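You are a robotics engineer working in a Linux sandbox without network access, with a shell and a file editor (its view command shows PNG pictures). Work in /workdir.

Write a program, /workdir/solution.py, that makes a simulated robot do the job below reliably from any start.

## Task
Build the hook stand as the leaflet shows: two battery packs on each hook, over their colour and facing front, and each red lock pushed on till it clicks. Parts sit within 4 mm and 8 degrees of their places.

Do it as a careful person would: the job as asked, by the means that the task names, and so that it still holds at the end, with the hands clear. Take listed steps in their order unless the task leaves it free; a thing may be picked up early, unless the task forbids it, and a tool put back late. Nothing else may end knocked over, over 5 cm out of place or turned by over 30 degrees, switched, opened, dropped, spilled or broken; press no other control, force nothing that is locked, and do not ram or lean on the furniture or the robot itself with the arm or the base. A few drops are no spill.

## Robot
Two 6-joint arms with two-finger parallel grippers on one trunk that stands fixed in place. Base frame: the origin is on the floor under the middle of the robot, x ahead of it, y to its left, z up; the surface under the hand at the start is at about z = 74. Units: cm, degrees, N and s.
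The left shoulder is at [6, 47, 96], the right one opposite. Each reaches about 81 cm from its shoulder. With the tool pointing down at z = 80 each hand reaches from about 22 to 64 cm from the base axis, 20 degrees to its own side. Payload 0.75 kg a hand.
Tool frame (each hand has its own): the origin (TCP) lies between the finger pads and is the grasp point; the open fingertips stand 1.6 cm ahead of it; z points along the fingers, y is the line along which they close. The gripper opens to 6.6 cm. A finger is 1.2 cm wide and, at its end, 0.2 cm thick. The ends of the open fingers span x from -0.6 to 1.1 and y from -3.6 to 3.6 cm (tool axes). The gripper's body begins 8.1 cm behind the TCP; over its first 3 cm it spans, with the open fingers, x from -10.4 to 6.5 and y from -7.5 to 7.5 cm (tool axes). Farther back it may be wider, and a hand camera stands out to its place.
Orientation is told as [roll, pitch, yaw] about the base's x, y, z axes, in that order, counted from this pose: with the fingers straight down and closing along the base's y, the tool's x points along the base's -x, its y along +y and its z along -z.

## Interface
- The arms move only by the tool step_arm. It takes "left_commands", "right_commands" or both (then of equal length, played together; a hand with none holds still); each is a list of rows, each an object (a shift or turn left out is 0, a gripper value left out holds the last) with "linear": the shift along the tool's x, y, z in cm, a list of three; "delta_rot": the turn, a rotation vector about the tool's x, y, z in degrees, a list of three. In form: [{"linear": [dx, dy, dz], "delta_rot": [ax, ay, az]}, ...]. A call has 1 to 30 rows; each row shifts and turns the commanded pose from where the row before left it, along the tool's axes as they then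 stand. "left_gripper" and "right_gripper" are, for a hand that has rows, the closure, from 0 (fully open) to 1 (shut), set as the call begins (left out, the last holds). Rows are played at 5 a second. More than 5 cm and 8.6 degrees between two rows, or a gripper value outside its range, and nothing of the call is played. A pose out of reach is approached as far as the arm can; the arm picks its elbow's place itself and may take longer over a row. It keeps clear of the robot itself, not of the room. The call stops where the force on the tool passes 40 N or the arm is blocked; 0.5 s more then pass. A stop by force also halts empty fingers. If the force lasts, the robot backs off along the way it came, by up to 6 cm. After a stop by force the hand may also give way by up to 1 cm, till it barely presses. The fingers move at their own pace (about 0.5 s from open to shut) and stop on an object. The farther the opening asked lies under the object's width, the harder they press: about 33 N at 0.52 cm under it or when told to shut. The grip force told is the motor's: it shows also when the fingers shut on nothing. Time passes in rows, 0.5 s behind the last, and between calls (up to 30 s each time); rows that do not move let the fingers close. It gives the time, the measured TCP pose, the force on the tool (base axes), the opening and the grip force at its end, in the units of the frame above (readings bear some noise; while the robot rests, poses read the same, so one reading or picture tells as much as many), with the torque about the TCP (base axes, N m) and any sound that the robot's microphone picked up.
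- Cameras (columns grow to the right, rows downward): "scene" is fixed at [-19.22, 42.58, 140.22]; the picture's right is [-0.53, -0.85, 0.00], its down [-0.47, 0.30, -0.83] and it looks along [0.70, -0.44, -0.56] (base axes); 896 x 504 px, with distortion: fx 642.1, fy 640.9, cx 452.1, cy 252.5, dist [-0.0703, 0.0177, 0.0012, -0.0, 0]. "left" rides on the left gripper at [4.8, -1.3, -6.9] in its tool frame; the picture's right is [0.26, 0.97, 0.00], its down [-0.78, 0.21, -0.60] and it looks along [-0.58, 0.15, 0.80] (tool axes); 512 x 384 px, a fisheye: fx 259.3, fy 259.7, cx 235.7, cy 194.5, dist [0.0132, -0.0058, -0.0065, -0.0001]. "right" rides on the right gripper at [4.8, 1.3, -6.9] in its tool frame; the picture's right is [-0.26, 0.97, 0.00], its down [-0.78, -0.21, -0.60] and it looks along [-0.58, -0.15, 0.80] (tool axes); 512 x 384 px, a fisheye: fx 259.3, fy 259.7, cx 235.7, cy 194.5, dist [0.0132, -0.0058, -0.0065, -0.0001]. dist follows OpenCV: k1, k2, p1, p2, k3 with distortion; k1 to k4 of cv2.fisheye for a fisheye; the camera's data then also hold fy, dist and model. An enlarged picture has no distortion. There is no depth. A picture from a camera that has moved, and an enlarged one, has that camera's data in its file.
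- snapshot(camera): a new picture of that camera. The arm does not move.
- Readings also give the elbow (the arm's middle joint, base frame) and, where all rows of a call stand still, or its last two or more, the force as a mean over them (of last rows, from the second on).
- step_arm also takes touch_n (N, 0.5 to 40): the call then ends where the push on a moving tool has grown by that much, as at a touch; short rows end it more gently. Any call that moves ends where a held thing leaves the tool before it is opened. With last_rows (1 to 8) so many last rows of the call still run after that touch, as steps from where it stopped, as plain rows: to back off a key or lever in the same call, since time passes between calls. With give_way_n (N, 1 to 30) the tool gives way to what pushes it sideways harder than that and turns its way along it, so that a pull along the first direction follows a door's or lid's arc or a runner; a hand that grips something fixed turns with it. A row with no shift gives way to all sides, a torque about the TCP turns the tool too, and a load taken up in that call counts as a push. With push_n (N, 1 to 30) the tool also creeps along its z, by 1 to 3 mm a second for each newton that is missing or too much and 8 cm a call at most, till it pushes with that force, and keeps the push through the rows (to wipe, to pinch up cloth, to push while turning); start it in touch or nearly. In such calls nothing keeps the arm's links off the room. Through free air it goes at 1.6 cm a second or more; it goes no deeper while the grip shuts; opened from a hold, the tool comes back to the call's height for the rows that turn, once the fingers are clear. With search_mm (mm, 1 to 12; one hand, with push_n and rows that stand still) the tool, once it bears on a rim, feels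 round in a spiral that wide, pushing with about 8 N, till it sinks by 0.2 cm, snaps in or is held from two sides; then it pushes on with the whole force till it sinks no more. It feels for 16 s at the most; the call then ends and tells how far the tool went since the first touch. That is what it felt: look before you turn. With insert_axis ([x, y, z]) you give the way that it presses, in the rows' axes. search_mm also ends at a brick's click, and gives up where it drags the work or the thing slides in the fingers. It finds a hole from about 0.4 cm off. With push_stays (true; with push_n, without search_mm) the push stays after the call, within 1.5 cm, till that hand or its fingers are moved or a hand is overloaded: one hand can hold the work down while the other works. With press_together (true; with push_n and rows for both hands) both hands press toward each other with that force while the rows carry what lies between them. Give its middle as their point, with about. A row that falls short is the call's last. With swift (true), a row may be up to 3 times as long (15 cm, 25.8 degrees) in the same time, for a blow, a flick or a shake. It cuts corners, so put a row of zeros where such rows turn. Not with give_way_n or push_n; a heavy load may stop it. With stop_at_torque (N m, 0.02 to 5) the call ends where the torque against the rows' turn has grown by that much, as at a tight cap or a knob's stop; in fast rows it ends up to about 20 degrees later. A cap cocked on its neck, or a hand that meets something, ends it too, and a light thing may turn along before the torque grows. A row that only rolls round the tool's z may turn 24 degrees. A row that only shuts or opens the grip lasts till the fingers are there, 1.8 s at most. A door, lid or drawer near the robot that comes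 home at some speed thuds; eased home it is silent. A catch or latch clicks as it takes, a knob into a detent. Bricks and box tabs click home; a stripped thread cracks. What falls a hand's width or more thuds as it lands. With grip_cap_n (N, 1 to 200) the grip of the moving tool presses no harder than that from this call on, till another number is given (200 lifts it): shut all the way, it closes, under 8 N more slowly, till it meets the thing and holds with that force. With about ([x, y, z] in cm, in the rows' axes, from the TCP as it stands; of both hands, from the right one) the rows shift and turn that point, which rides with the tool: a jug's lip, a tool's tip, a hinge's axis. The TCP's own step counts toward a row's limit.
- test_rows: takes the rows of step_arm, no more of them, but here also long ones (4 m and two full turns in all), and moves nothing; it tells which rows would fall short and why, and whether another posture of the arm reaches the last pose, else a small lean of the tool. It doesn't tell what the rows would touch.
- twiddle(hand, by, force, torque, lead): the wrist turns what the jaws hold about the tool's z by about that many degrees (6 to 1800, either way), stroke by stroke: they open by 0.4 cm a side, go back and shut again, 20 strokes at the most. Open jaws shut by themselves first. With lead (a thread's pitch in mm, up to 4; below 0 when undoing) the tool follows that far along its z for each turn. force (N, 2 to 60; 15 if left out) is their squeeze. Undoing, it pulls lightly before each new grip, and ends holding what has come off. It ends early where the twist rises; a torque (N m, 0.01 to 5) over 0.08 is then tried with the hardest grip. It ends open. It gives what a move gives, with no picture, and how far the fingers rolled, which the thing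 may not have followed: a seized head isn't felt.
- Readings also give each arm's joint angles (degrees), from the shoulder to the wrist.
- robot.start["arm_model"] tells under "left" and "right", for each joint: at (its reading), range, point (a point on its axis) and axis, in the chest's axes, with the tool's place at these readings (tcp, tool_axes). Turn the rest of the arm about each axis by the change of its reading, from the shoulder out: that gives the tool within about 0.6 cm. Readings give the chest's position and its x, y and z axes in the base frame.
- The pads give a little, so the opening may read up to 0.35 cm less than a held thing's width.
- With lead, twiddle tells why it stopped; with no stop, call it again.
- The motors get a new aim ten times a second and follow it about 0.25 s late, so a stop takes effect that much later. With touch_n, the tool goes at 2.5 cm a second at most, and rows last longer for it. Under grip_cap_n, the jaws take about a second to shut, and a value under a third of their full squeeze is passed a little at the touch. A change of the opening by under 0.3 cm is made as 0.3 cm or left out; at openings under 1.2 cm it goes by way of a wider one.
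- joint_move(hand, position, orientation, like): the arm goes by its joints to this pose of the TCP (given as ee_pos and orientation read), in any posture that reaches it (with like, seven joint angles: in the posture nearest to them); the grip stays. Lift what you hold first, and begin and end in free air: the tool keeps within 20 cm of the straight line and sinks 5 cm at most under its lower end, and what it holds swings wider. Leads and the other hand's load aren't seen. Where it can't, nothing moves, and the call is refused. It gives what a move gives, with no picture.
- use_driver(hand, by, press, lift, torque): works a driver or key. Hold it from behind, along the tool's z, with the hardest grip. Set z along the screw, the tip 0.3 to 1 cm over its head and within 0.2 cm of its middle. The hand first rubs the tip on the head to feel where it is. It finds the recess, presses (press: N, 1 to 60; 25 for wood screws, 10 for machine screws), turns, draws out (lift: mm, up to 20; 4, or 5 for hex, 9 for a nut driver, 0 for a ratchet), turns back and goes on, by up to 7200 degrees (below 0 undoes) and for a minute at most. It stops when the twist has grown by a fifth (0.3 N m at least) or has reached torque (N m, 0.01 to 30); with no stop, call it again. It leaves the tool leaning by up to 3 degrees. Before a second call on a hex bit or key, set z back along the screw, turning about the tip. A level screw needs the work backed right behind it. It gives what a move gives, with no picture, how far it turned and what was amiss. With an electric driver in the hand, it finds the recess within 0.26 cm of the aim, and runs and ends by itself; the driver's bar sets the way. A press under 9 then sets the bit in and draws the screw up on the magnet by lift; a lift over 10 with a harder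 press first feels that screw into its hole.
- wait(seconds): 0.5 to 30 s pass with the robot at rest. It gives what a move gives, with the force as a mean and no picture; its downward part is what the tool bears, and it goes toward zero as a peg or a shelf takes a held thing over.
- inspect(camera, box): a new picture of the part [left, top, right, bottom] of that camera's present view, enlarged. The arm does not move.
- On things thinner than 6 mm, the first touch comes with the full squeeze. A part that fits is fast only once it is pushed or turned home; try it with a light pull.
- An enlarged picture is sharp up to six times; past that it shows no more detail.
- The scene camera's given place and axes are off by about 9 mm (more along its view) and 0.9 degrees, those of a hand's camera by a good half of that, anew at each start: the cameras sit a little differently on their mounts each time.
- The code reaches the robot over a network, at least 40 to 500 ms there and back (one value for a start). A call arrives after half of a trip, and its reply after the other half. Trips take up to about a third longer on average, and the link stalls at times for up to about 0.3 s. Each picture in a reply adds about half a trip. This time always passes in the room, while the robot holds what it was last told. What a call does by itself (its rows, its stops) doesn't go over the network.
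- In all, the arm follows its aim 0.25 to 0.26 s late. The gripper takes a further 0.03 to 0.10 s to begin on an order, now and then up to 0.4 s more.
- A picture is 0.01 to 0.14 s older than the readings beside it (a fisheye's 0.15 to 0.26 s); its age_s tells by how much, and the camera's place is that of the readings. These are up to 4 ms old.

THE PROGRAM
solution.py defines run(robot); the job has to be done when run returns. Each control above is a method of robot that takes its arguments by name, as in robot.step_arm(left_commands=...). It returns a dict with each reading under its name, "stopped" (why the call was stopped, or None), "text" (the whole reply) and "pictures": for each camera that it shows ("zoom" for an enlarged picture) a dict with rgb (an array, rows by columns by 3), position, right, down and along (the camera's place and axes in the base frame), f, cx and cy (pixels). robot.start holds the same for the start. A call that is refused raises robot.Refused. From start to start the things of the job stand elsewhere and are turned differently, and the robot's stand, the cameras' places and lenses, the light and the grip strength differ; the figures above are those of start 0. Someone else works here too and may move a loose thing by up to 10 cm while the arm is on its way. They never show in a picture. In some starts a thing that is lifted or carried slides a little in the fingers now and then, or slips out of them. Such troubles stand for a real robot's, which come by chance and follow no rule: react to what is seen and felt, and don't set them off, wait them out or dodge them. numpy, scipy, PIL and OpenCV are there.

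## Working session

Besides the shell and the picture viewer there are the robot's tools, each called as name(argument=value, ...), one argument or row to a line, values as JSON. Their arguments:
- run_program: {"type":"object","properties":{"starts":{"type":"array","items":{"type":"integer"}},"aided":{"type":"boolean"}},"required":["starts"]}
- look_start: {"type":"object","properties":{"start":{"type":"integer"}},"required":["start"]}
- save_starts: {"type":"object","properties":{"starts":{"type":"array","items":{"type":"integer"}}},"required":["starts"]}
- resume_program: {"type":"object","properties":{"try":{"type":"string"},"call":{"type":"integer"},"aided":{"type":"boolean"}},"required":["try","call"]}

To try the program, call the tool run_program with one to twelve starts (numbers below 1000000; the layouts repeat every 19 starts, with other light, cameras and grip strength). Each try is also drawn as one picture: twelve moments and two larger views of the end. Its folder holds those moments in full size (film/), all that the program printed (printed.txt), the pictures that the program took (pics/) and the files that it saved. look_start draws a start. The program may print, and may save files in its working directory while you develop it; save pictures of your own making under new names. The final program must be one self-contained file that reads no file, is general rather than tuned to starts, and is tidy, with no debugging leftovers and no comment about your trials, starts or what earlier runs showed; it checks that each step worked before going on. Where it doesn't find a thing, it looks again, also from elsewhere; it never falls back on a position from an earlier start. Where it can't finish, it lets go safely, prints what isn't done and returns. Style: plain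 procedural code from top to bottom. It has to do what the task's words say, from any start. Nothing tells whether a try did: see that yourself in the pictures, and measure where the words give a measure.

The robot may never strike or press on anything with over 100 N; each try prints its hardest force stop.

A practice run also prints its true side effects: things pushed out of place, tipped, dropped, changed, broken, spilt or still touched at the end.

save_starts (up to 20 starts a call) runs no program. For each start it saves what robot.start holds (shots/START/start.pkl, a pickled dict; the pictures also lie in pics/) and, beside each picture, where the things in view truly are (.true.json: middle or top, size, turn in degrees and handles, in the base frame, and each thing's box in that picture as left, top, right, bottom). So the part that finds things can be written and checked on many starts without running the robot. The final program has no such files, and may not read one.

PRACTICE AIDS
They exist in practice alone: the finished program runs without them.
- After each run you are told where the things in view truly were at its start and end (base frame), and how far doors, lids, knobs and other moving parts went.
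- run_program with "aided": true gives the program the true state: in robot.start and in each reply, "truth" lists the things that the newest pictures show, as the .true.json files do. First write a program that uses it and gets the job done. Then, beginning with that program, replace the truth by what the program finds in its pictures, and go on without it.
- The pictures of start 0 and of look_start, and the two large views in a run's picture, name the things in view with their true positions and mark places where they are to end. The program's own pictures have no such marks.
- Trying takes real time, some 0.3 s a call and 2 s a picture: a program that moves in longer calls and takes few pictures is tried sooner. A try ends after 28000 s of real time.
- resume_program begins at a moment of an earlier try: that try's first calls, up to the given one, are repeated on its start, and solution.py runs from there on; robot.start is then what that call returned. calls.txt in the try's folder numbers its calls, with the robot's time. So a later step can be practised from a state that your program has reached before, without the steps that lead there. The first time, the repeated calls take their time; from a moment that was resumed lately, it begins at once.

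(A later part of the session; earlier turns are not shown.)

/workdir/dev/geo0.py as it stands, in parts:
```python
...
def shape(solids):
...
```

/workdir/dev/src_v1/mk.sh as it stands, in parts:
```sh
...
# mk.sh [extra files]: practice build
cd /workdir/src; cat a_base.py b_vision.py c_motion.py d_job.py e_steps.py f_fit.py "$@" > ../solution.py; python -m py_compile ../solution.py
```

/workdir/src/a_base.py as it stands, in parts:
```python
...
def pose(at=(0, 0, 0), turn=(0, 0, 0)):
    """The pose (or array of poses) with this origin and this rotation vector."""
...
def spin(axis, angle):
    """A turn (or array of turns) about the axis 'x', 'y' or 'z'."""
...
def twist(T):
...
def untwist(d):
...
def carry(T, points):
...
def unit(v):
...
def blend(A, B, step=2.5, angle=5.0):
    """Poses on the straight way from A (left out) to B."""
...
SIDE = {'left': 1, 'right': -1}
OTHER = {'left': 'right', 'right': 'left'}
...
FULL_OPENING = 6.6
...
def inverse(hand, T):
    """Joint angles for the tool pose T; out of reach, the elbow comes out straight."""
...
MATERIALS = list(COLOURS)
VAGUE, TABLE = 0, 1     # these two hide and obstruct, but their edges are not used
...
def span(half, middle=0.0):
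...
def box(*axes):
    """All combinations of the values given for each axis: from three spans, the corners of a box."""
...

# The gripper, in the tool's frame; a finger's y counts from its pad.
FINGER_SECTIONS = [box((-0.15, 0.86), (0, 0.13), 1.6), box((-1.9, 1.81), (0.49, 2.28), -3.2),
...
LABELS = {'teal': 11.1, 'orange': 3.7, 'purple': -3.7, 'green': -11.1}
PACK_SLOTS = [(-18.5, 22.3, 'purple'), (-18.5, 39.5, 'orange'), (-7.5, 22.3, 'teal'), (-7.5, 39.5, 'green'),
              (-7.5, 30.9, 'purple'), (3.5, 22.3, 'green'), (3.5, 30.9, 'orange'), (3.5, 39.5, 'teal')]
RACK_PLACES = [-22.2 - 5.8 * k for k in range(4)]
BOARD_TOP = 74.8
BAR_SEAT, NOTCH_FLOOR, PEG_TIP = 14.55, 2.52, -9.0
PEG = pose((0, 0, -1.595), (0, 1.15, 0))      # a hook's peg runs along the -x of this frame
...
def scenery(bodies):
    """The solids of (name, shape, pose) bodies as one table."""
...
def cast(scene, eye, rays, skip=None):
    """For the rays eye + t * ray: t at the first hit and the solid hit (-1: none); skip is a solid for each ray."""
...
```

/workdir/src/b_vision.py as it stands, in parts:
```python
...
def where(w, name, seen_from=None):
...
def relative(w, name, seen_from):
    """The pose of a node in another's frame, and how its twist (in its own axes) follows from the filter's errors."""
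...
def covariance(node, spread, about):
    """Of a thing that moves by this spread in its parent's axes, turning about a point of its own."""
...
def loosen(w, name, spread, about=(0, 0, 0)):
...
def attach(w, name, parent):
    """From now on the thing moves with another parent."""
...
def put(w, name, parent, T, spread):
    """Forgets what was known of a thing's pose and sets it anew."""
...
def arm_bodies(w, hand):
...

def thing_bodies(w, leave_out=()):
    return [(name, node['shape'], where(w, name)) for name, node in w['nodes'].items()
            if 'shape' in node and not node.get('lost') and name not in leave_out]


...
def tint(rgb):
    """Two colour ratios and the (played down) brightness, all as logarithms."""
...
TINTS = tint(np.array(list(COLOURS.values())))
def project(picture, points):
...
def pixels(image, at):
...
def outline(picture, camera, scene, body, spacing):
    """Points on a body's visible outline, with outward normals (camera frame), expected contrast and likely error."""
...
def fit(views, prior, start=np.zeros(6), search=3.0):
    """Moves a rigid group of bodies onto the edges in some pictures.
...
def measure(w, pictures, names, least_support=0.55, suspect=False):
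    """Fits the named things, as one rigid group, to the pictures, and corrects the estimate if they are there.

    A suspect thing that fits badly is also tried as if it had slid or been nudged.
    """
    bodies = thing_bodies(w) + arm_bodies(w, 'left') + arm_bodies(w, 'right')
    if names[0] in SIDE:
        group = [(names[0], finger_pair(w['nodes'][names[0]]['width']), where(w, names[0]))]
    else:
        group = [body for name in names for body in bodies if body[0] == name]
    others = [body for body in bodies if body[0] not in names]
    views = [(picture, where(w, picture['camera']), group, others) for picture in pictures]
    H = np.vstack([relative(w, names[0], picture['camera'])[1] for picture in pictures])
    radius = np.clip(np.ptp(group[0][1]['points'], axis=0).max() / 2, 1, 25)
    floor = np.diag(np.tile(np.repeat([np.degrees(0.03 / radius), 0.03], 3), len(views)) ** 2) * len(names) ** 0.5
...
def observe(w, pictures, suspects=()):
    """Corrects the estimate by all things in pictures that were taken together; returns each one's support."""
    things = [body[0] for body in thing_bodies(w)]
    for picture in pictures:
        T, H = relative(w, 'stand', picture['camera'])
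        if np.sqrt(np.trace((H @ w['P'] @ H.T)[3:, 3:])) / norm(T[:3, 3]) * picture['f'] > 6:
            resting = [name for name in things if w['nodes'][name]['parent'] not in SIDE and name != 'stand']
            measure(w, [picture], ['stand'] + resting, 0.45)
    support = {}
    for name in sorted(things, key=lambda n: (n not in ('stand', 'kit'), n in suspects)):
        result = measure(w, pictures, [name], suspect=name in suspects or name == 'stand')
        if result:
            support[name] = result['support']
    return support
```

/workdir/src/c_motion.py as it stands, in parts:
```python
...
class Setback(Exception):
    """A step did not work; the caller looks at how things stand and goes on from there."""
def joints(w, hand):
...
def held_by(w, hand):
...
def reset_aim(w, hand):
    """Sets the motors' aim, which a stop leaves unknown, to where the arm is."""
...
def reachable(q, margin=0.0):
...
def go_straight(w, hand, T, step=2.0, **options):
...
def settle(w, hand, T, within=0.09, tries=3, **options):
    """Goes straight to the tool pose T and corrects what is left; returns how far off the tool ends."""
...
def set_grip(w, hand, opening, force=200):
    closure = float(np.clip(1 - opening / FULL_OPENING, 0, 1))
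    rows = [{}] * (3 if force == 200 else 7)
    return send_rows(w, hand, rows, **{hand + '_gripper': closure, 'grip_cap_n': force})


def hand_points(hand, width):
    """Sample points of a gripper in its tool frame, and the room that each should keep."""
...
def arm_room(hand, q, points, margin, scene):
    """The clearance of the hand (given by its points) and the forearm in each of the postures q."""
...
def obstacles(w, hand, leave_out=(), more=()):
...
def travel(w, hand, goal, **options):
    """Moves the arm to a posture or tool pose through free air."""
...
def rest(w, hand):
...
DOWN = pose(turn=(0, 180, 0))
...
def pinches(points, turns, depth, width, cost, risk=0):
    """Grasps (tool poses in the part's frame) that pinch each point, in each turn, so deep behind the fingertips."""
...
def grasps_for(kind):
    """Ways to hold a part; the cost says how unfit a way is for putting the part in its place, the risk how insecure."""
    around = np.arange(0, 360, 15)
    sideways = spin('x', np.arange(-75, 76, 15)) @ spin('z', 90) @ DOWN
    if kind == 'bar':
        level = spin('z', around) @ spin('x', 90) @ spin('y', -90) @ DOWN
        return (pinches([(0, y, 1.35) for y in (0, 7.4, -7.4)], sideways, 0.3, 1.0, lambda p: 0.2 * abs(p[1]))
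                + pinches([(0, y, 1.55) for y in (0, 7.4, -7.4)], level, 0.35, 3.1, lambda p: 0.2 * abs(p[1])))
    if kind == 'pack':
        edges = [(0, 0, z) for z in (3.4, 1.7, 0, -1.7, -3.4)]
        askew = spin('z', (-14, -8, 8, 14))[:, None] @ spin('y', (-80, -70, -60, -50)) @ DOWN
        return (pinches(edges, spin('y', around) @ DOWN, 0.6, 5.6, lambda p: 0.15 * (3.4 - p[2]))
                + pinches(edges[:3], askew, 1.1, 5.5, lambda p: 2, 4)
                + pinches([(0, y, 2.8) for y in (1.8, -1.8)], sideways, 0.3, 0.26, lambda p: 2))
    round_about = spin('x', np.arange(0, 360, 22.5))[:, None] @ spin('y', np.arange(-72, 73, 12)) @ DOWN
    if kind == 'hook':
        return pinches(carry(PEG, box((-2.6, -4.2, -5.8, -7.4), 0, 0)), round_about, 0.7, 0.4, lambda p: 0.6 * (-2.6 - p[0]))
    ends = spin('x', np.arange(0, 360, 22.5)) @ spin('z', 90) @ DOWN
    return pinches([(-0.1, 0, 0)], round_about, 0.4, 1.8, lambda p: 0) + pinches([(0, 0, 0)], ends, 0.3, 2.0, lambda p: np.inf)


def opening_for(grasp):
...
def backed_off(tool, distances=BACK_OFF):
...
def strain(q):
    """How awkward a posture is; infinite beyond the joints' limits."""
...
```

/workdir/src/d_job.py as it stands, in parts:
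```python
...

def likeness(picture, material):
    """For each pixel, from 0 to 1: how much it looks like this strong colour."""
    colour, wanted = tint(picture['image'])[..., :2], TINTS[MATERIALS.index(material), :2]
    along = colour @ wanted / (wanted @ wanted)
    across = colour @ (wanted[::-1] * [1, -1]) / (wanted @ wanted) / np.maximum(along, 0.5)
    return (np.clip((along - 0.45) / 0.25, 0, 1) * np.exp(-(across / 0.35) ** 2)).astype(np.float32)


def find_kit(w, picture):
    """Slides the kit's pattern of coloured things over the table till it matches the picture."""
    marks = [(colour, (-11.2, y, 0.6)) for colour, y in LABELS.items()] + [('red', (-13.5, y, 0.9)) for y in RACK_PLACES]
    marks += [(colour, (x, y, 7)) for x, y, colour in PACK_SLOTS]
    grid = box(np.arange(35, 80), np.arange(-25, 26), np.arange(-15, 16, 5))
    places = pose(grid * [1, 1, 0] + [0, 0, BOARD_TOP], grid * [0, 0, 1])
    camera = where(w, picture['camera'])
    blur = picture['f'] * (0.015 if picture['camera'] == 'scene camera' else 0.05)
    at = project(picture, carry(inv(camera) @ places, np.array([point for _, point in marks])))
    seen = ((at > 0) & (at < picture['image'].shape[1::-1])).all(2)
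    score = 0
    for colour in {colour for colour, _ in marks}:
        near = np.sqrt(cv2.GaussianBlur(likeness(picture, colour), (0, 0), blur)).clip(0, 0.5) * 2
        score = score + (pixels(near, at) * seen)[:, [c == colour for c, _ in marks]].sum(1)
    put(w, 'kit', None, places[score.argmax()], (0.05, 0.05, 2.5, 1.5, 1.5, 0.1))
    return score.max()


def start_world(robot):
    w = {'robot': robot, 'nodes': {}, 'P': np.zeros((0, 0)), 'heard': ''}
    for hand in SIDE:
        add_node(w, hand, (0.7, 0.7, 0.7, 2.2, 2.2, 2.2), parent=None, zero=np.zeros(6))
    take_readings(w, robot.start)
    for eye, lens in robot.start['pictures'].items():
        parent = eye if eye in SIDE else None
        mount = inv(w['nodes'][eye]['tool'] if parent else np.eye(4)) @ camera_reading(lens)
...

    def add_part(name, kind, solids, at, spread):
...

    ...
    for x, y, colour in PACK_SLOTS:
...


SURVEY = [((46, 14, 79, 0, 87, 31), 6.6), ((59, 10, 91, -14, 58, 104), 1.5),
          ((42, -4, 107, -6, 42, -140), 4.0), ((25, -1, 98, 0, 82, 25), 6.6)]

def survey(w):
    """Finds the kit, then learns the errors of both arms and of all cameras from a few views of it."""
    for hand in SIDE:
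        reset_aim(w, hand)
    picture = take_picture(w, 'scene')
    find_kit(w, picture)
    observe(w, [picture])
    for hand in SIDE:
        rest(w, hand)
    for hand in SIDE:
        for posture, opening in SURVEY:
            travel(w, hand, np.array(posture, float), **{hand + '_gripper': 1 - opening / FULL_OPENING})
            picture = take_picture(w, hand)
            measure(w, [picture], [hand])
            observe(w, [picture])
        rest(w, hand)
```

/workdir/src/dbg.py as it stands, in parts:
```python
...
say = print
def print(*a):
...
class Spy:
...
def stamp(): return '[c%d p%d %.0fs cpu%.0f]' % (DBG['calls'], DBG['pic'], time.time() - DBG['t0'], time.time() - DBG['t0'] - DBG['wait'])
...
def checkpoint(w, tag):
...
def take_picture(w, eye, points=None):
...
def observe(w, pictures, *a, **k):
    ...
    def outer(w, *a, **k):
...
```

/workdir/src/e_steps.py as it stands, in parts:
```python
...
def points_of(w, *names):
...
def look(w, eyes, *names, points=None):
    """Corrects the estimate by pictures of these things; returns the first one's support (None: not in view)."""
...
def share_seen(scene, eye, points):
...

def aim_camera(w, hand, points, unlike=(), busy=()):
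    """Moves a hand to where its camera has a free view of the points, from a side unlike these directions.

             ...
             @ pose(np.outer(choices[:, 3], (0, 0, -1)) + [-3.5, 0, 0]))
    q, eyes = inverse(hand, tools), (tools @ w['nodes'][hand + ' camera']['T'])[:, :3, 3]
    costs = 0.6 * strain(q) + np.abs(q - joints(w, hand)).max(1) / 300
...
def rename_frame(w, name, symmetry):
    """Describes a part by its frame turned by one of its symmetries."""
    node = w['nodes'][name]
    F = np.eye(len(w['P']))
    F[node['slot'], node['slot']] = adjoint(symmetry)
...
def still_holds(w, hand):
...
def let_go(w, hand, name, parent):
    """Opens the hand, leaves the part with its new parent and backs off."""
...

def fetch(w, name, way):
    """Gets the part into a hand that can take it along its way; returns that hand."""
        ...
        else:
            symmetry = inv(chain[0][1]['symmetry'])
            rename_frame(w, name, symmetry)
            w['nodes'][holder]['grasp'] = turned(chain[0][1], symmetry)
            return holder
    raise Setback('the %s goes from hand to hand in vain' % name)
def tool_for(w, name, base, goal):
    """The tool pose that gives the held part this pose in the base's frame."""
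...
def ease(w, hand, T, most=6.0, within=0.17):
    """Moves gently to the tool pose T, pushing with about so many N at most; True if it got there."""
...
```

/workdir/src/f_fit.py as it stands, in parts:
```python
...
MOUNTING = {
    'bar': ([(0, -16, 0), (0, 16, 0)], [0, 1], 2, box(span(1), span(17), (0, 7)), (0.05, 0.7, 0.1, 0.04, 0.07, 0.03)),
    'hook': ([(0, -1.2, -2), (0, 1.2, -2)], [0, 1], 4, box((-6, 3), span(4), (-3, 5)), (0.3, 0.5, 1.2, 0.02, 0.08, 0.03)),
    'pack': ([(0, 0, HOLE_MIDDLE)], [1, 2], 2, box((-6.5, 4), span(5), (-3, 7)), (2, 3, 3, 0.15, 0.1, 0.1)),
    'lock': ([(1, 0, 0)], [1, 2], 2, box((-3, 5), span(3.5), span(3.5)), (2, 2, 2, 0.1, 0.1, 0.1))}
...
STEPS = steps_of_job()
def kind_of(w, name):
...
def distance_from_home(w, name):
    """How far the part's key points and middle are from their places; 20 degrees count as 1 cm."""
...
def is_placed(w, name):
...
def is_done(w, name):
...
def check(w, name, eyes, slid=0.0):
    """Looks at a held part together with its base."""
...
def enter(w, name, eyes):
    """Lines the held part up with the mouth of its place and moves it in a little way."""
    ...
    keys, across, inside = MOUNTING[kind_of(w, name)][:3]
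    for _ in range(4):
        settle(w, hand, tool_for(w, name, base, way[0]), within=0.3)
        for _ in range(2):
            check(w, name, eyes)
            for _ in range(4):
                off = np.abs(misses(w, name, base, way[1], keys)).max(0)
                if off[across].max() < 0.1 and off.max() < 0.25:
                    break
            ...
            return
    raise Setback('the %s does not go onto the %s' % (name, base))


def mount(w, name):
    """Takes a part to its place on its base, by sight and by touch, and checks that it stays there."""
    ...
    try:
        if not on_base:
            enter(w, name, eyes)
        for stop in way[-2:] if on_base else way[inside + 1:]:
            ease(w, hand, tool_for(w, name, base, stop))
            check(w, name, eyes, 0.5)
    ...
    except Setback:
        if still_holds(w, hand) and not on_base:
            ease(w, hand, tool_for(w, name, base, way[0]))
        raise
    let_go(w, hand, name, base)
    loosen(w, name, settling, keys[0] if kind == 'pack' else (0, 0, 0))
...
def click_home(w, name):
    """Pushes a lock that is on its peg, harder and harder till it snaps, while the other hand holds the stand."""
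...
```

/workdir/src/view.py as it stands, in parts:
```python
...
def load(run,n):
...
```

View /tmp/a.png

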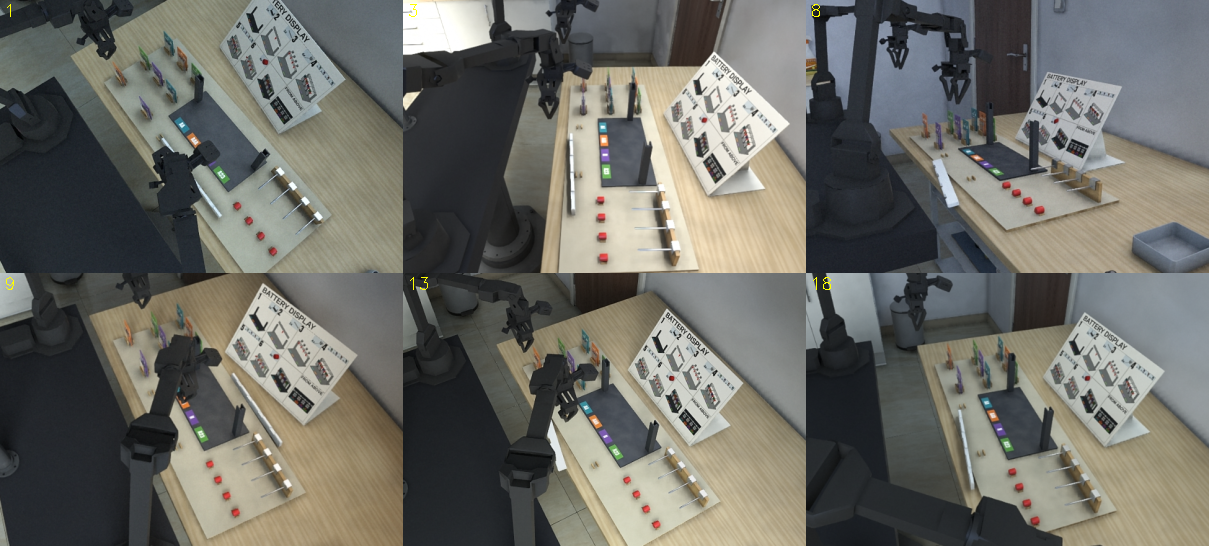

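View /tmp/b.png

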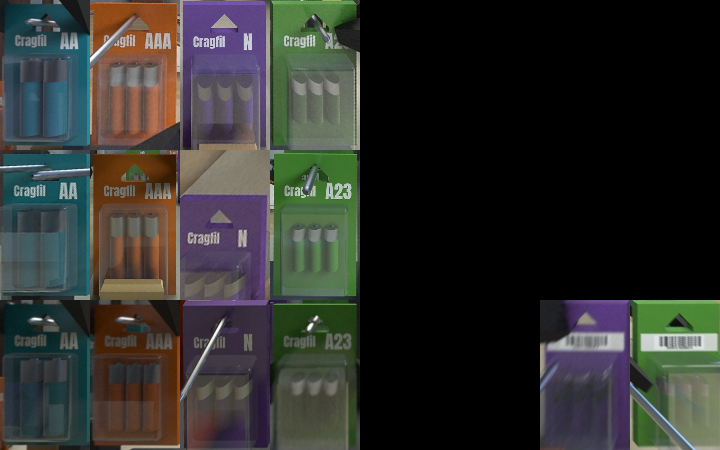

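```bash
cd /workdir; for r in runs/020_start*; do head -1 $r/fits.txt | cut -c1-200; done
cd src; python - <<'EOF'
s=open('b_vision.py').read()
s=s.replace('''def thing_bodies(w, leave_out=()):
    return [(name, node['shape'], where(w, name)) for name, node in w['nodes'].items()
            if 'shape' in node and not node.get('lost') and name not in leave_out]
''','''def is_lost(w, name):
    return name is not None and (w['nodes'][name].get('lost', False) or is_lost(w, w['nodes'][name]['parent']))


def thing_bodies(w, leave_out=()):
    return [(name, node['shape'], where(w, name)) for name, node in w['nodes'].items()
            if 'shape' in node and not is_lost(w, name) and name not in leave_out]


def all_bodies(w):
    return thing_bodies(w) + arm_bodies(w, 'left') + arm_bodies(w, 'right')
''')
s=s.replace("    bodies = thing_bodies(w) + arm_bodies(w, 'left') + arm_bodies(w, 'right')\n    if names[0] in SIDE:","    bodies = all_bodies(w)\n    if names[0] in SIDE:")
s=s.replace('''        T, H = relative(w, 'stand', picture['camera'])
        if np.sqrt(np.trace((H @ w['P'] @ H.T)[3:, 3:])) / norm(T[:3, 3]) * picture['f'] > 6:
            resting = [name for name in things if w['nodes'][name]['parent'] not in SIDE and name != 'stand']
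            measure(w, [picture], ['stand'] + resting, 0.45)
''','''        T, H = relative(w, 'kit', picture['camera'])
        if np.sqrt(np.trace((H @ w['P'] @ H.T)[3:, 3:])) / norm(T[:3, 3]) * picture['f'] > 6:
            measure(w, [picture], [name for name in things if w['nodes'][name]['parent'] not in SIDE], 0.45)
''')
open('b_vision.py','w').write(s)
EOF
grep -n "'stand'" b_vision.py; python - <<'EOF'
import pickle
ev=pickle.load(open('/workdir/runs/020_start21/events.pkl','rb')); print(len(ev))
import re
n=0
for l in open('/workdir/runs/020_start21/fits.txt'):
    if 'stand+' in l: n+=1; print(l.split(':')[0], re.findall(r'stand\+ [^;]*',l), end=' | ') if n<30 else None
print(n)
EOF
```

```text
p1 s: stand+ 476 0.91 (0.4,0.31,s1); kit 128 0.95 (0.1,0.11,s0); stand 87 0.94 (0.0,0.02,s0); crossbar 41 0.97 (0.1,0.02,s0); hook1 28 0.85 (0.1,0.05,s0); hook2 30 0.82 (0.4,0.13,s0); hook3 32 0.85 (0
p1 s: stand+ 562 0.87 (1.3,5.01,s11); kit 118 0.94 (0.2,0.58,s3); stand 100 0.95 (0.1,0.05,s0); crossbar 26 0.92 (0.3,0.21,s2); hook1 13 0.88 (0.7,0.10,s0); hook2 26 0.81 (0.6,0.01,s0); hook3 24 0.79 
p1 s: stand+ 392 0.90 (1.0,0.99,s1); kit 130 0.90 (0.1,0.10,s0); stand 60 0.90 (0.0,0.04,s0); crossbar 19 0.84 (0.1,0.05,s0); hook1 29 0.92 (0.2,0.04,s0); hook2 30 0.91 (0.2,0.01,s0); hook3 31 0.94 (0
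p1 s: stand+ 448 0.91 (0.4,1.56,s2); kit 128 0.96 (0.2,0.15,s1); stand 61 0.85 (0.1,0.04,s0); crossbar 20 0.66 (0.2,0.06,s0); hook1 29 0.93 (0.3,0.01,s0); hook2 30 0.92 (0.1,0.02,s0); hook3 29 0.95 (0
p1 s: stand+ 497 0.92 (0.9,1.20,s2); kit 159 0.93 (0.1,0.02,s0); stand 68 0.99 (0.1,0.01,s0); crossbar 14 0.94 (0.2,0.02,s0); hook1 29 0.85 (0.0,0.01,s0); hook2 30 0.88 (0.1,0.03,s0); hook3 32 0.85 (0
p1 s: stand+ 457 0.92 (1.2,0.78,s1); kit 130 0.95 (0.1,0.11,s1); stand 58 0.95 (0.1,0.06,s0); crossbar 39 0.71 (0.2,0.12,s0); hook1 28 0.93 (0.3,0.08,s0); hook2 26 0.93 (0.2,0.07,s0); hook3 25 0.94 (0
97:    if name == 'stand':
99:    spread = {'kit': (1, 1, 5, 0.6, 0.6, 0.05), 'stand': (1, 1, 0.3, 0.05, 0.2, 0.6), 'crossbar': (3, 3, 3, 0.1, 0.4, 0.4)}
366:    for name in sorted(things, key=lambda n: (n not in ('stand', 'kit'), n in suspects)):
367:        result = measure(w, pictures, [name], suspect=name in suspects or name == 'stand')
950
p1 s ['stand+ 476 0.91 (0.4,0.31,s1)'] | p2 l ['stand+ 338 0.96 (0.5,1.30,s2)'] | p6 r ['stand+ 310 0.92 (4.0,3.39,s3)'] | p386 rs ['stand+ 71 0.97 (0.1,0.05,s0)'] | p424 rs ['stand+ 168 0.81 (1.0,0.16,s7)'] | p426 rs ['stand+ 73 0.96 (0.1,0.06,s0)'] | p448 rs ['stand+ 181 0.90 (0.5,0.04,s2)'] | p457 rls ['stand+ 282 0.73 (0.4,0.23,s3)'] | p472 rs ['stand+ 196 0.89 (0.4,0.10,s3)'] | p481 rls ['stand+ 349 0.78 (0.3,0.10,s2)'] | p496 rs ['stand+ 184 0.89 (0.2,0.10,s1)'] | 11
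```

```bash
cd /workdir/src; python - <<'EOF'
s=open('e_steps.py').read()
old=s[s.index("def aim_camera("):s.index("    q, eyes = inverse(hand, tools)")]
new='''def aim_camera(w, hand, points, unlike=(), busy=(), overview=False):
    """Moves a hand to where its camera has a free view of the points, from a side unlike these directions.

    It keeps clear of the busy bodies, too, and for an overview it stays high.  Returns whether it found such a place.
    """
    target = (points.min(0) + points.max(0)) / 2
    ahead = np.array([(-4, 0, 21), (-7, 0, 28)] if overview else [(3.5, 0, 12), (3.5, 0, 20)])
    choices = box(np.arange(-180, 180, 22.5), np.arange(0, 46 if overview else 91, 15), (0, 90, 180, 270))
    tools = pose(target) @ spin('z', choices[:, 0]) @ spin('y', -choices[:, 1]) @ DOWN @ spin('z', choices[:, 2])
    tools = (tools[:, None] @ pose(-ahead)).reshape(-1, 4, 4)
'''
s=s.replace(old,new)
s=s.replace('''def fetch(w, name, way):''','''def put_down(w, hand):
    """Sets what the hand holds on a free place of the board."""
    name, arm = held_by(w, hand), w['nodes'][hand]
    part = w['nodes'][name]
    choices = box((-20, -17), np.arange(-16, 17, 4), np.arange(-180, 180, 22.5))
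    turns = spin('z', choices[:, 2])[:, None] @ resting_turns(part['shape'])[0]
    tools = ((where(w, 'kit') @ pose(choices * [1, 1, 0] + [0, 0, 0.25]))[:, None] @ turns).reshape(-1, 4, 4) @ inv(part['T'])
    q = inverse(hand, pose(np.outer((0, 4), (0, 0, 1))) @ tools[:, None])
    costs, scene = strain(q).max(1) + 3 * tools[:, 2, 2], obstacles(w, hand, [name])
    points, margin = hand_points(hand, opening_for(arm['grasp']))
    points, margin = np.vstack([points, carry(part['T'], part['shape']['points'])]), np.pad(margin, (0, len(part['shape']['points'])))
    for k in np.argsort(costs)[:np.isfinite(costs).sum()]:
        if arm_room(hand, q[k], points, margin, scene).min() > 0.1:
            travel(w, hand, q[k, 1])
            ease(w, hand, pose((0, 0, -0.2)) @ tools[k])
            let_go(w, hand, name, 'kit')
            loosen(w, name, (3, 3, 3, 0.2, 0.2, 0.2))
            return
    raise Setback('there is no place to put the %s down' % name)


def fetch(w, name, way):''')
open('e_steps.py','w').write(s)

s=open('a_base.py').read()
s=s.replace('''# The gripper, in the tool's frame''','''def resting_turns(shape):
    """Poses that lay a shape, centred, on the ground z = 0 with one face of its hull each; and those faces' areas."""
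    points = shape['points']
    hull = ConvexHull(points)
    corners = points[hull.simplices]
    faces, face_of = np.unique(hull.equations.round(4), axis=0, return_inverse=True)
    areas = np.bincount(face_of.ravel(), norm(np.cross(corners[:, 1] - corners[:, 0], corners[:, 2] - corners[:, 0]), axis=1))
    best = np.argsort(-areas)[:12]
    axes = unit(np.cross(faces[best, :3], (0, 0, -1)) + [1e-6, 0, 0])
    turns = pose(turn=axes * np.degrees(np.arccos(np.clip(-faces[best, 2:3], -1, 1))))
    turned = carry(turns, points)
    return pose(-np.c_[turned[..., :2].mean(1), turned[..., 2].min(1)]) @ turns, areas[best]


# The gripper, in the tool's frame''')
open('a_base.py','w').write(s)

s=open('c_motion.py').read()
s=s.replace('''        return pinches(carry(PEG, box((-2.6, -4.2, -5.8, -7.4), 0, 0)), round_about, 0.7, 0.4, lambda p: 0.6 * (-2.6 - p[0]))''',
'''        along = carry(PEG, box((-2.6, -4.2, -5.8, -7.4), 0, 0))
        return (pinches(along, round_about, 0.7, 0.4, lambda p: 0.6 * (-2.6 - p[0]))
                + pinches(along[:2], round_about, 0.3, 0.4, lambda p: 0.6 * (-2.6 - p[0]), 3))''')
s=s.replace('''    closure = float(np.clip(1 - opening / FULL_OPENING, 0, 1))
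''','''    w['nodes'][hand]['shut'] = opening == 0
    closure = float(np.clip(1 - opening / FULL_OPENING, 0, 1))
''')
open('c_motion.py','w').write(s)

s=open('f_fit.py').read()
s=s.replace('''        if still_holds(w, hand) and not on_base:
            ease(w, hand, tool_for(w, name, base, way[0]))
        raise
''','''        if still_holds(w, hand) and on_base:
            let_go(w, hand, name, base)
        elif still_holds(w, hand):
            ease(w, hand, tool_for(w, name, base, way[0]))
        raise
''')
s=s.replace('''    for _ in range(4):
        settle(w, hand, tool_for(w, name, base, way[0]), within=0.3)
''','''    either_way = w['nodes'][name].get('either way round')
    for _ in range(2 if either_way else 4):
        settle(w, hand, tool_for(w, name, base, way[0]), within=0.3)
''')
s=s.replace('''            return
    raise Setback('the %s does not go onto the %s' % (name, base))
''','''            return
    settle(w, hand, tool_for(w, name, base, way[0]), within=0.3)
    if either_way:
        rename_frame(w, name, spin('z', 180))
    raise Setback('the %s does not go onto the %s' % (name, base))
''')
s=s.replace('''    try:
        if not on_base:
            enter(w, name, eyes)
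        for stop in''','''    if not on_base:
        enter(w, name, eyes)
    try:
        for stop in''')
open('f_fit.py','w').write(s)
s=open('e_steps.py').read()
s=s.replace('''    """Describes a part by its frame turned by one of its symmetries."""
    node = w['nodes'][name]
''','''    """Describes a held part by its frame turned by one of its symmetries."""
    node = w['nodes'][name]
    w['nodes'][node['parent']]['grasp'] = turned(w['nodes'][node['parent']]['grasp'], symmetry)
''')
s=s.replace('''            symmetry = inv(chain[0][1]['symmetry'])
            rename_frame(w, name, symmetry)
            w['nodes'][holder]['grasp'] = turned(chain[0][1], symmetry)
''','''            rename_frame(w, name, inv(chain[0][1]['symmetry']))
''')
open('e_steps.py','w').write(s)
EOF
sed -n '/^def enter/,/^# ----/p' f_fit.py
```

```text
def enter(w, name, eyes):
    """Lines the held part up with the mouth of its place and moves it in a little way."""
    hand, base, way = w['nodes'][name]['parent'], STEPS[name][0], way_in(w, name)
    keys, across, inside = MOUNTING[kind_of(w, name)][:3]
    either_way = w['nodes'][name].get('either way round')
    for _ in range(2 if either_way else 4):
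        settle(w, hand, tool_for(w, name, base, way[0]), within=0.3)
        for _ in range(2):
            check(w, name, eyes)
            for _ in range(4):
                off = np.abs(misses(w, name, base, way[1], keys)).max(0)
                if off[across].max() < 0.1 and off.max() < 0.25:
                    break
                go_straight(w, hand, tool_for(w, name, base, way[1]), step=0.7, pace=1.0)
        for stop in way[2:inside + 1]:
            ease(w, hand, tool_for(w, name, base, stop))
        check(w, name, eyes, 1.0)
        print('entered', misses(w, name, base, way[inside], keys).ravel())
        if np.abs(misses(w, name, base, way[inside], keys)).max() < 0.4:
            return
    settle(w, hand, tool_for(w, name, base, way[0]), within=0.3)
    if either_way:
        rename_frame(w, name, spin('z', 180))
    raise Setback('the %s does not go onto the %s' % (name, base))


def mount(w, name):
    """Takes a part to its place on its base, by sight and by touch, and checks that it stays there."""
    base, kind, way = STEPS[name][0], kind_of(w, name), way_in(w, name)
    keys, _, inside, _, settling = MOUNTING[kind]
    on_base = w['nodes'][name]['parent'] == base
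    if on_base:
        _, hand, grasp = grasps_in_place(w, name, where(w, base) @ way[-2:])[0]
        rest(w, OTHER[hand])
        grip(w, hand, name, grasp)
    else:
        hand = fetch(w, name, where(w, base) @ way)
        rest(w, OTHER[hand])
        travel(w, hand, tool_for(w, name, base, way[0] @ inv(way[1]) @ way[0]))
    seat(w, base)
    eyes = watch(w, name)
    check(w, name, eyes, 1.0)
    if not on_base:
        enter(w, name, eyes)
    try:
        for stop in way[-2:] if on_base else way[inside + 1:]:
            ease(w, hand, tool_for(w, name, base, stop))
            check(w, name, eyes, 0.5)
        print('placed', twist(inv(STEPS[name][1]) @ where(w, name, base)))
    except Setback:
        if still_holds(w, hand) and on_base:
            let_go(w, hand, name, base)
        elif still_holds(w, hand):
            ease(w, hand, tool_for(w, name, base, way[0]))
        raise
    let_go(w, hand, name, base)
    loosen(w, name, settling, keys[0] if kind == 'pack' else (0, 0, 0))
    seat(w, name)
    support = look(w, eyes, name, base) or 0
    print('final', twist(inv(STEPS[name][1]) @ where(w, name, base)), '%.2f' % support)
    if support < 0.6 or not is_placed(w, name):
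        raise Setback('the %s does not sit right' % name)


# ---------------------------------------------------------------- clicking the locks
```

```bash
cd /workdir/src; python - <<'EOF'
s=open('f_fit.py').read()
s=s.replace('''    settle(w, hand, tool_for(w, name, base, way[0]), within=0.3)
    if either_way:
''','''    if either_way:
''')
s=s.replace('''    check(w, name, eyes, 1.0)
    if not on_base:
        enter(w, name, eyes)
    try:
        for stop in''','''    try:
        check(w, name, eyes, 1.0)
        if not on_base:
            enter(w, name, eyes)
        for stop in''')
s=s.replace('''            ease(w, hand, tool_for(w, name, base, way[0]))
        raise
''','''            outside, mouth = (where(w, base) @ way[:2])[:, :3, 3]
            out = unit(outside - mouth)
            ease(w, hand, pose(out * max((outside - where(w, name)[:3, 3]) @ out, 0)) @ where(w, hand))
        raise
''')
open('f_fit.py','w').write(s)
EOF
cat > g_search.py <<'EOF'


# ---------------------------------------------------------------- searching for a thing

PATCHES = box((-20, 1), np.arange(-44, 45, 22), 0)
UNKNOWN = 0.2


def strangeness(picture, camera, scene, material):
    """For each pixel, from 0 to 1: how much it shows this material where the bare table, board or stand should be."""
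    height, width = picture['image'].shape[:2]
    grid = box(np.linspace(3, height - 4, height // 7), np.linspace(3, width - 4, width // 7))[:, ::-1]
    hit = cast(scene, camera[:3, 3], np.c_[(grid - picture['centre']) / picture['f'], np.ones(len(grid))] @ camera[:3, :3].T)[1]
    expected = np.where(hit < 0, VAGUE, scene['material'][hit]).reshape(height // 7, -1)
    colour = tint(cv2.GaussianBlur(picture['image'], (0, 0), 1.0))
    strange = np.full((height, width), UNKNOWN, np.float32)
    for ground in map(MATERIALS.index, ('table', 'board', 'dark')):
        bare = cv2.erode((expected == ground).astype(np.uint8), np.ones((2, 2)))
        bare = cv2.resize(bare.astype(np.float32), (width, height)) > 0.9
        if bare.sum() > 1500:
            change = colour[bare] - np.median(colour[bare], axis=0)
            change[:, 2] *= np.where(change[:, 2] < 0, 0.3, 1)
            scatter = 0.02 + np.median(np.abs(change), axis=0)
            agreement = unit(change) @ unit((TINTS[material] - TINTS[ground]) * [1, 1, 0.5])
            strange[bare] = ((norm(change / scatter, axis=1) - 2) / 2.5).clip(0, 1) * (0.7 + agreement).clip(0, 1)
    return strange


def search_views(w, name, points, unlike=()):
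    """Views of these points from the scene camera and from a hand: (picture, camera's pose, known bodies) each."""
    eyes = ['scene']
    for hand in sorted(SIDE, key=lambda hand: -SIDE[hand] * points[:, 1].mean()):
        if not held_by(w, hand) and len(eyes) == 1:
            if not held_by(w, OTHER[hand]):
                rest(w, OTHER[hand])
            overview = w['nodes'][name]['parent'] not in SIDE
            eyes += [hand] * aim_camera(w, hand, points, unlike, overview=overview)
    eyes += [hand for hand in SIDE if held_by(w, hand) == name]
    pictures = [take_picture(w, eye, points) for eye in eyes]
    observe(w, pictures)
    bodies, material = all_bodies(w), w['nodes'][name]['shape']['material'][0]
    cameras = [where(w, picture['camera']) for picture in pictures]
    return [(dict(picture, strange=strangeness(picture, camera, scenery(bodies), material)), camera, bodies)
            for picture, camera in zip(pictures, cameras)]


def shaken(poses, middle, angle, shift, random):
    """The poses, each turned and shifted at random about a point of the thing."""
    size = random.uniform(0.2, 1.5, (len(poses), 1)) * random.normal(size=(len(poses), 6))
    return poses @ pose(middle) @ untwist(size * np.repeat([angle, shift], 3)) @ pose(-middle)


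def lying_poses(shape, last, view, random, count=6000):
    """Poses in which a shape lies on the board, about as it last was or on any side, and covers a strange pixel."""
    picture, camera, _ = view
    rests, areas = resting_turns(shape)
    tumbled = spin('z', random.uniform(0, 360, count)) @ rests[random.choice(len(rests), count, p=areas ** 0.5 / (areas ** 0.5).sum())]
    upright = pose((0, 0, -carry(last, shape['points'])[:, 2].min())) @ last
    turns = np.concatenate([tumbled, spin('z', random.normal(0, 15, count // 3)) @ upright])
    anchors = carry(turns, random.choice(shape['points'], len(turns))[:, None])[:, 0]
    weight = (picture['strange'].ravel().astype(float) - UNKNOWN).clip(1e-6) ** 2
    at = np.unravel_index(random.choice(len(weight), len(turns), p=weight / weight.sum()), picture['strange'].shape)
    rays = np.c_[(np.c_[at[1], at[0]] - picture['centre']) / picture['f'], np.ones(len(turns))] @ camera[:3, :3].T
    spots = camera[:3, 3] + rays * ((BOARD_TOP + anchors[:, 2] - camera[2, 3]) / np.minimum(rays[:, 2], -0.05))[:, None]
    return pose(spots - anchors) @ turns


def guess_poses(w, name, views, last):
    """Scores and poses, best first, in which the thing would explain the strange pixels of the views."""
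    shape, random = w['nodes'][name]['shape'], np.random.default_rng(0)
    points, middle = random.choice(shape['points'], 70), shape['points'].mean(0)
    radius = norm(points - middle, axis=1).max()
    maps = []
    for picture, camera, _ in views:
        small = cv2.resize(picture['strange'], None, fx=0.125, fy=0.125, interpolation=cv2.INTER_AREA)
        around = cv2.GaussianBlur(small, (0, 0), 0.125 * min(radius, 5) * picture['f'] / norm((last - camera)[:3, 3]))
        maps.append(cv2.GaussianBlur(picture['strange'], (0, 0), 1.5) - 0.7 * cv2.resize(around, picture['strange'].shape[::-1]))
    poses = [last[None], shaken(np.tile(last, (1500, 1, 1)), middle, 25, 1.5, random)]
    if w['nodes'][name]['parent'] not in SIDE:
        poses += [lying_poses(shape, last, view, random) for view in views]
    poses = np.concatenate(poses)
    for step in (1.0, 0.8, 0.6, 0.4, 0.3, 0.2, 0.1):
        score = np.zeros(len(poses))
        for (picture, camera, _), image in zip(views, maps):
            at = project(picture, carry(inv(camera) @ poses, points))
            inside = ((at > 0) & (at < image.shape[::-1])).all(2)
            score += np.concatenate([pixels(image, some) for some in np.array_split(at, 4)]).mean(1, where=inside) * inside.mean(1)
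        centres = carry(poses, middle[None])[:, 0]
        score = np.nan_to_num(score) - 0.5 * (BOARD_TOP - 0.9 - carry(poses, points)[..., 2].min(1)).clip(0)
        order = np.argsort(-score)
        niche = np.round(np.c_[centres / 3, poses[:, :3, :2].reshape(-1, 6) / 0.7])[order]
        best = order[np.sort(np.unique(niche, axis=0, return_index=True)[1])][:150]
        score, kept = score[best], poses[best]
        poses = np.concatenate([kept, shaken(np.repeat(kept, 20, 0), middle, step * min(np.degrees(1 / radius), 20), step * 0.6, random)])
    return score, kept


def fit_anew(w, name, views, starts):
    """Fits the thing to the views from each starting pose; returns the best merit, support and pose."""
    shape, best = w['nodes'][name]['shape'], (-np.inf, 0, None)
    turn = min(np.degrees(0.4 / norm(shape['points'].std(0))), 10)
    slack = covariance({'T': np.eye(4)}, np.repeat([turn, 0.4], 3), shape['points'].mean(0))
    prior = np.kron(np.ones((len(views), len(views))) + 0.02 * np.eye(len(views)), slack)
    for T in starts:
        result = fit([(picture, camera, [(name, shape, T)], bodies) for picture, camera, bodies in views], prior, search=2.0)
        if result and (result['support'] - 0.5) * result['points'] ** 0.5 > best[0]:
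            best = (result['support'] - 0.5) * result['points'] ** 0.5, result['support'], T @ untwist(result['twist'].mean(0))
    return best


def shows_barcode(name, T, views):
    """Whether the pack at this pose has the white band of its back on the side that is taken for its front."""
    votes = 0
    for picture, camera, bodies in views:
        facing = unit((T - camera)[:3, 3]) @ T[:3, 0]
        band, card = (carry(T, box(-0.125 * np.sign(facing), y, z)) for y, z in
                      ((np.linspace(-2, 2, 25), np.linspace(1.9, 2.5, 5)), ((-2.4, -2, -1.6, 1.6, 2, 2.4), (3.7, 4, 4.3))))
        at = [project(picture, carry(inv(camera), points))[None] for points in (band, card)]
        colours = [tint(pixels(picture['image'], some))[0, :, :2] @ TINTS[MATERIALS.index(name.split()[0]), :2] for some in at]
        in_view = ((at[0] > 0) & (at[0] < picture['image'].shape[1::-1])).all() and share_seen(scenery(bodies), camera[:3, 3], band) > 0.8
        votes += in_view * facing * abs(facing) * np.clip(0.35 - colours[0].mean() / max(np.median(colours[1]), 0.05), -0.3, 0.3)
    return votes > 0


def identify(w, name, views, last):
    """The thing's pose in the views, or None if nothing there has its outline."""
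    shape = w['nodes'][name]['shape']
    middle = (shape['points'].min(0) + shape['points'].max(0)) / 2
    flips = pose(middle) @ np.concatenate([spin('x', (0, 90, 180, 270)), spin('y', (180,)), spin('z', (90, 180))]) @ pose(-middle)
    found = fit_anew(w, name, views, [last, *guess_poses(w, name, views, last)[1][:10]])
    if found[1] < 0.5:
        return None
    _, support, T = max(found, fit_anew(w, name, views, found[2] @ flips), key=lambda entry: entry[0])
    print('   identify', name, '%.1f %.2f' % found[:2], '%.2f' % support, twist(inv(where(w, 'kit')) @ T))
    if support < 0.72:
        return None
    if 'pack' in name and shows_barcode(name, T, views):
        return T @ spin('z', 180)
    if 'lock' in name and T[:3, 0] @ last[:3, 0] < 0:
        return T @ spin('z', 180)
    return T


def holder_of(w, name):
    """What a thing that has been found rests on: its base if it is on the peg or in the seat there, else the kit."""
    if name not in STEPS or is_lost(w, STEPS[name][0]):
        return 'kit'
    base, kind = STEPS[name][0], kind_of(w, name)
    x, y, z = carry(inv(PEG) @ where(w, name, base), np.array(MOUNTING[kind][0], float))[0]
    on_base = PEG_TIP - 0.1 < x < 0 and np.hypot(y, z) < 0.9 if kind in ('pack', 'lock') else distance_from_home(w, name) < 0.5
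    return base if on_base else 'kit'


def search(w, name):
    """Finds a thing anew, patch by patch outward from where it last was, and on a second round from other sides."""
    node = w['nodes'][name]
    node['lost'], last, held = True, where(w, name), node['parent'] in SIDE
    corners = box(span(13), span(13), (0, 4))
    places = carry(where(w, 'kit'), PATCHES)
    places = [last[:3, 3] * [1, 1, 0] + [0, 0, BOARD_TOP], *places[np.argsort(norm(places - last[:3, 3], axis=1))]]
    patches = [points_of(w, name)] if held else [np.vstack([corners + places[0], points_of(w, name)])] + [corners + p for p in places[1:]]
    seen_from = [[] for _ in patches]
    for k in list(range(len(patches))) * 2:
        views = search_views(w, name, patches[k], seen_from[k])
        seen_from[k].append(unit(patches[k].mean(0) - views[-1][1][:3, 3]))
        score, poses = guess_poses(w, name, views, last)
        candidates = [last] * (k == 0 and fit_anew(w, name, views, [last])[1] > 0.65)
        for T in poses[score > 0.22]:
            if len(candidates) < 2 and all(norm((T - other)[:3, 3]) > 10 for other in candidates):
                candidates.append(T)
        print('   patch', k, len(views), '%.2f' % score[0], twist(inv(where(w, 'kit')) @ poses[0]), len(candidates), stamp())
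        for T in candidates:
            around = carry(T, node['shape']['points'])
            closer = search_views(w, name, np.vstack([around + 2, around - 2]), seen_from[k][-1:])
            T = identify(w, name, closer + views[1:], T if norm((T - last)[:3, 3]) > 3 else last)
            if T is not None:
                parent = node['parent'] if held else 'kit'
                put(w, name, parent, inv(where(w, parent)) @ T, (2, 2, 2, 0.15, 0.15, 0.15))
                node['lost'] = False
                measure(w, [view[0] for view in closer], [name])
                attach(w, name, parent if held else holder_of(w, name))
                return
    raise Setback('the %s is nowhere to be seen' % name)
EOF
cat > h_run.py <<'EOF'


# ---------------------------------------------------------------- the job

TRIES = 7


def withdraw(w, hand):
    """Draws a hand out of a tight place the way that gives it most room, and puts it to rest."""
    arm, load = w['nodes'][hand], held_by(w, hand)
    if arm.get('shut') and not load:
        set_grip(w, hand, min(arm['width'] + 1.7, FULL_OPENING))
    T, scene, body = where(w, hand), obstacles(w, hand, [load]), hand_points(hand, arm['width'])
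    if not load and arm_room(hand, joints(w, hand)[None], *body, scene)[0] < 1:
        goals = [backed_off(T), pose((0, 0, 4)) @ T, pose((-4, 0, 0)) @ T, pose((-3, 0, 3)) @ T]
        paths = [inverse(hand, blend(T, goal, 1.0)) for goal in goals]
        rooms = [arm_room(hand, q, *body, scene).mean() if reachable(q, -2).all() else -np.inf for q in paths]
        go_straight(w, hand, goals[np.argmax(rooms)], step=1.0)
    rest(w, hand)


def free_hands(w):
    """Notes what has slipped out of the fingers and takes both hands out of the way."""
    for hand in SIDE:
        load = held_by(w, hand)
        if load and not still_holds(w, hand):
            attach(w, load, 'kit')
            w['nodes'][load].update({'lost': True, 'either way round': kind_of(w, load) == 'lock'})
    for hand in sorted(SIDE, key=lambda hand: bool(held_by(w, hand))):
        withdraw(w, hand)


def take_stock(w, name):
    """After a setback: makes sure of what the part is to be mounted on, and finds the part itself anew."""
    free_hands(w)
    bases = [STEPS[name][0]]
    while bases[0] in STEPS:
        bases.insert(0, STEPS[bases[0]][0])
    for base in bases:
        if is_lost(w, base) or (look(w, ['scene'], base) or 1) < 0.6:
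            search(w, base)
    search(w, name)


def next_step(w):
    return next((name for name in STEPS if not is_done(w, name)), None)


def do_step(w, name):
    for hand in SIDE:
        if held_by(w, hand) not in (None, name):
            put_down(w, hand)
    if is_lost(w, name):
        search(w, name)
    if not is_placed(w, name):
        mount(w, name)
    if not is_done(w, name):
        click_home(w, name)


def review(w):
    """Looks over the finished stand; what is not seen in its place counts as lost."""
    for names in (list(STEPS)[k::4] for k in range(1, 5)):
        points = points_of(w, *names)
        hand = 'left' if points[:, 1].mean() > 0 else 'right'
        rest(w, OTHER[hand])
        eyes = ['scene'] + [hand] * aim_camera(w, hand, points, [np.array([1, 0, 0]), np.array([0, 0, 1])])
        support = observe(w, [take_picture(w, eye, points) for eye in eyes])
        print('review', [(name, round(support.get(name, -1), 2), round(distance_from_home(w, name), 2)) for name in names])
        for name in names:
            w['nodes'][name]['lost'] = support.get(name, 1) < 0.5


def build(w):
    """Works through the steps, going back to any that has come undone; returns why it had to stop, if it had to."""
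    setbacks, doubtful, reviews = dict.fromkeys(STEPS, 0), None, 0
    while True:
        name = doubtful or next_step(w)
        try:
            if doubtful:
                take_stock(w, doubtful)
                doubtful = None
            elif name:
                do_step(w, name)
                checkpoint(w, name)
                reviews = -abs(reviews)
            elif -3 < reviews <= 0:
                reviews = 1 - reviews
                review(w)
            else:
                return None
        except Setback as setback:
            print('SETBACK', setback, stamp(), [w['nodes'][h]['width'] for h in SIDE]); checkpoint(w, 'setback %s' % name)
            if name:
                doubtful, setbacks[name] = name, setbacks[name] + 1 + 2 * ('nowhere' in str(setback))
                if setbacks[name] >= TRIES:
                    return setback


def clear_hands(w):
    for _ in range(3):
        try:
            free_hands(w)
            for hand in SIDE:
                if held_by(w, hand):
                    put_down(w, hand)
                    rest(w, hand)
            return
        except Setback as setback:
            print(setback)


def run(robot):
    w = start_world(Spy(robot))
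    try:
        survey(w)
        checkpoint(w, 'survey')
        trouble = build(w)
    except Setback as setback:
        trouble = setback
    clear_hands(w)
    left = [name for name in STEPS if not is_done(w, name)]
    say('Not done: %s (%s).' % (', '.join(left), trouble) if left else 'The hook stand is built.', stamp())
EOF
python - <<'EOF'
s=open('d_job.py').read()
old=s[s.index("def find_kit("):s.index("def start_world(")]
new='''def find_kit(w, eye):
    """Slides the kit's pattern of coloured things over the table till it matches a picture; True if its outlines fit."""
    picture = take_picture(w, eye)
    marks = [(colour, (-11.2, y, 0.6)) for colour, y in LABELS.items()] + [('red', (-13.5, y, 0.9)) for y in RACK_PLACES]
    marks += [(colour, (x, y, 7)) for x, y, colour in PACK_SLOTS]
    grid = box(np.arange(35, 80), np.arange(-25, 26), np.arange(-15, 16, 5))
    places = pose(grid * [1, 1, 0] + [0, 0, BOARD_TOP], grid * [0, 0, 1])
    blur = picture['f'] * (0.015 if eye == 'scene' else 0.05)
    at = project(picture, carry(inv(where(w, picture['camera'])) @ places, np.array([point for _, point in marks])))
    seen = ((at > 0) & (at < picture['image'].shape[1::-1])).all(2)
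    score = 0
    for colour in {colour for colour, _ in marks}:
        near = np.sqrt(cv2.GaussianBlur(likeness(picture, colour), (0, 0), blur)).clip(0, 0.5) * 2
        score = score + (pixels(near, at) * seen)[:, [c == colour for c, _ in marks]].sum(1)
    put(w, 'kit', None, places[score.argmax()], (0.05, 0.05, 2.5, 1.5, 1.5, 0.1))
    result = measure(w, [picture], [body[0] for body in thing_bodies(w)], 0.68)
    return bool(result) and result['support'] >= 0.68


'''
s=s.replace(old,new)
old=s[s.index("def survey("):]
new='''def survey(w):
    """Finds the kit, then learns the errors of both arms and of all cameras from a few views of it.

    The crossbar, and any part that these views do not show in its holder, is left to be searched for.
    """
    w['nodes']['crossbar']['lost'] = True
    for hand in SIDE:
        reset_aim(w, hand)
    found = find_kit(w, 'scene')
    for hand in SIDE:
        rest(w, hand)
    found = found or find_kit(w, 'scene')
    for hand, (posture, _) in itertools.product(SIDE, SURVEY):
        if not found:
            travel(w, hand, np.array(posture, float))
            found = find_kit(w, hand)
            rest(w, hand)
    if not found:
        raise Setback('the kit is nowhere to be seen')
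    seen = [observe(w, [take_picture(w, 'scene')])]
    for hand in SIDE:
        for posture, opening in SURVEY:
            travel(w, hand, np.array(posture, float), **{hand + '_gripper': 1 - opening / FULL_OPENING})
            picture = take_picture(w, hand)
            measure(w, [picture], [hand])
            seen.append(observe(w, [picture]))
        rest(w, hand)
    for name, node in w['nodes'].items():
        if 'kind' in node and np.median([support[name] for support in seen if name in support] or 0) < 0.6:
            node['lost'] = True
'''
s=s.replace(old,new)
open('d_job.py','w').write(s)
EOF
grep -n "lost" *.py | grep -v dbg | cut -c1-150
```

```text
b_vision.py:132:def is_lost(w, name):
b_vision.py:133:    return name is not None and (w['nodes'][name].get('lost', False) or is_lost(w, w['nodes'][name]['parent']))
b_vision.py:138:            if 'shape' in node and not is_lost(w, name) and name not in leave_out]
d_job.py:71:    w['nodes']['crossbar']['lost'] = True
d_job.py:95:            node['lost'] = True
f_fit.py:54:    return node['parent'] == STEPS[name][0] and not node.get('lost') and distance_from_home(w, name) < 0.33
g_search.py:146:    if name not in STEPS or is_lost(w, STEPS[name][0]):
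g_search.py:157:    node['lost'], last, held = True, where(w, name), node['parent'] in SIDE
g_search.py:179:                node['lost'] = False
h_run.py:28:            w['nodes'][load].update({'lost': True, 'either way round': kind_of(w, load) == 'lock'})
h_run.py:40:        if is_lost(w, base) or (look(w, ['scene'], base) or 1) < 0.6:
h_run.py:53:    if is_lost(w, name):
h_run.py:62:    """Looks over the finished stand; what is not seen in its place counts as lost."""
h_run.py:71:            w['nodes'][name]['lost'] = support.get(name, 1) < 0.5
slides.py:19:            if node['parent']=='kit' and 'kind' in node and not node.get('lost') and name not in seen:
x_b.py:20:                    attach(w, name, 'kit'); w['nodes'][name]['lost'] = True
x_b.py:24:                if w['nodes'][name].get('lost'): failed.append(name); break
x_e.py:12:    w['nodes']['orange pack 2']['lost'] = True
```

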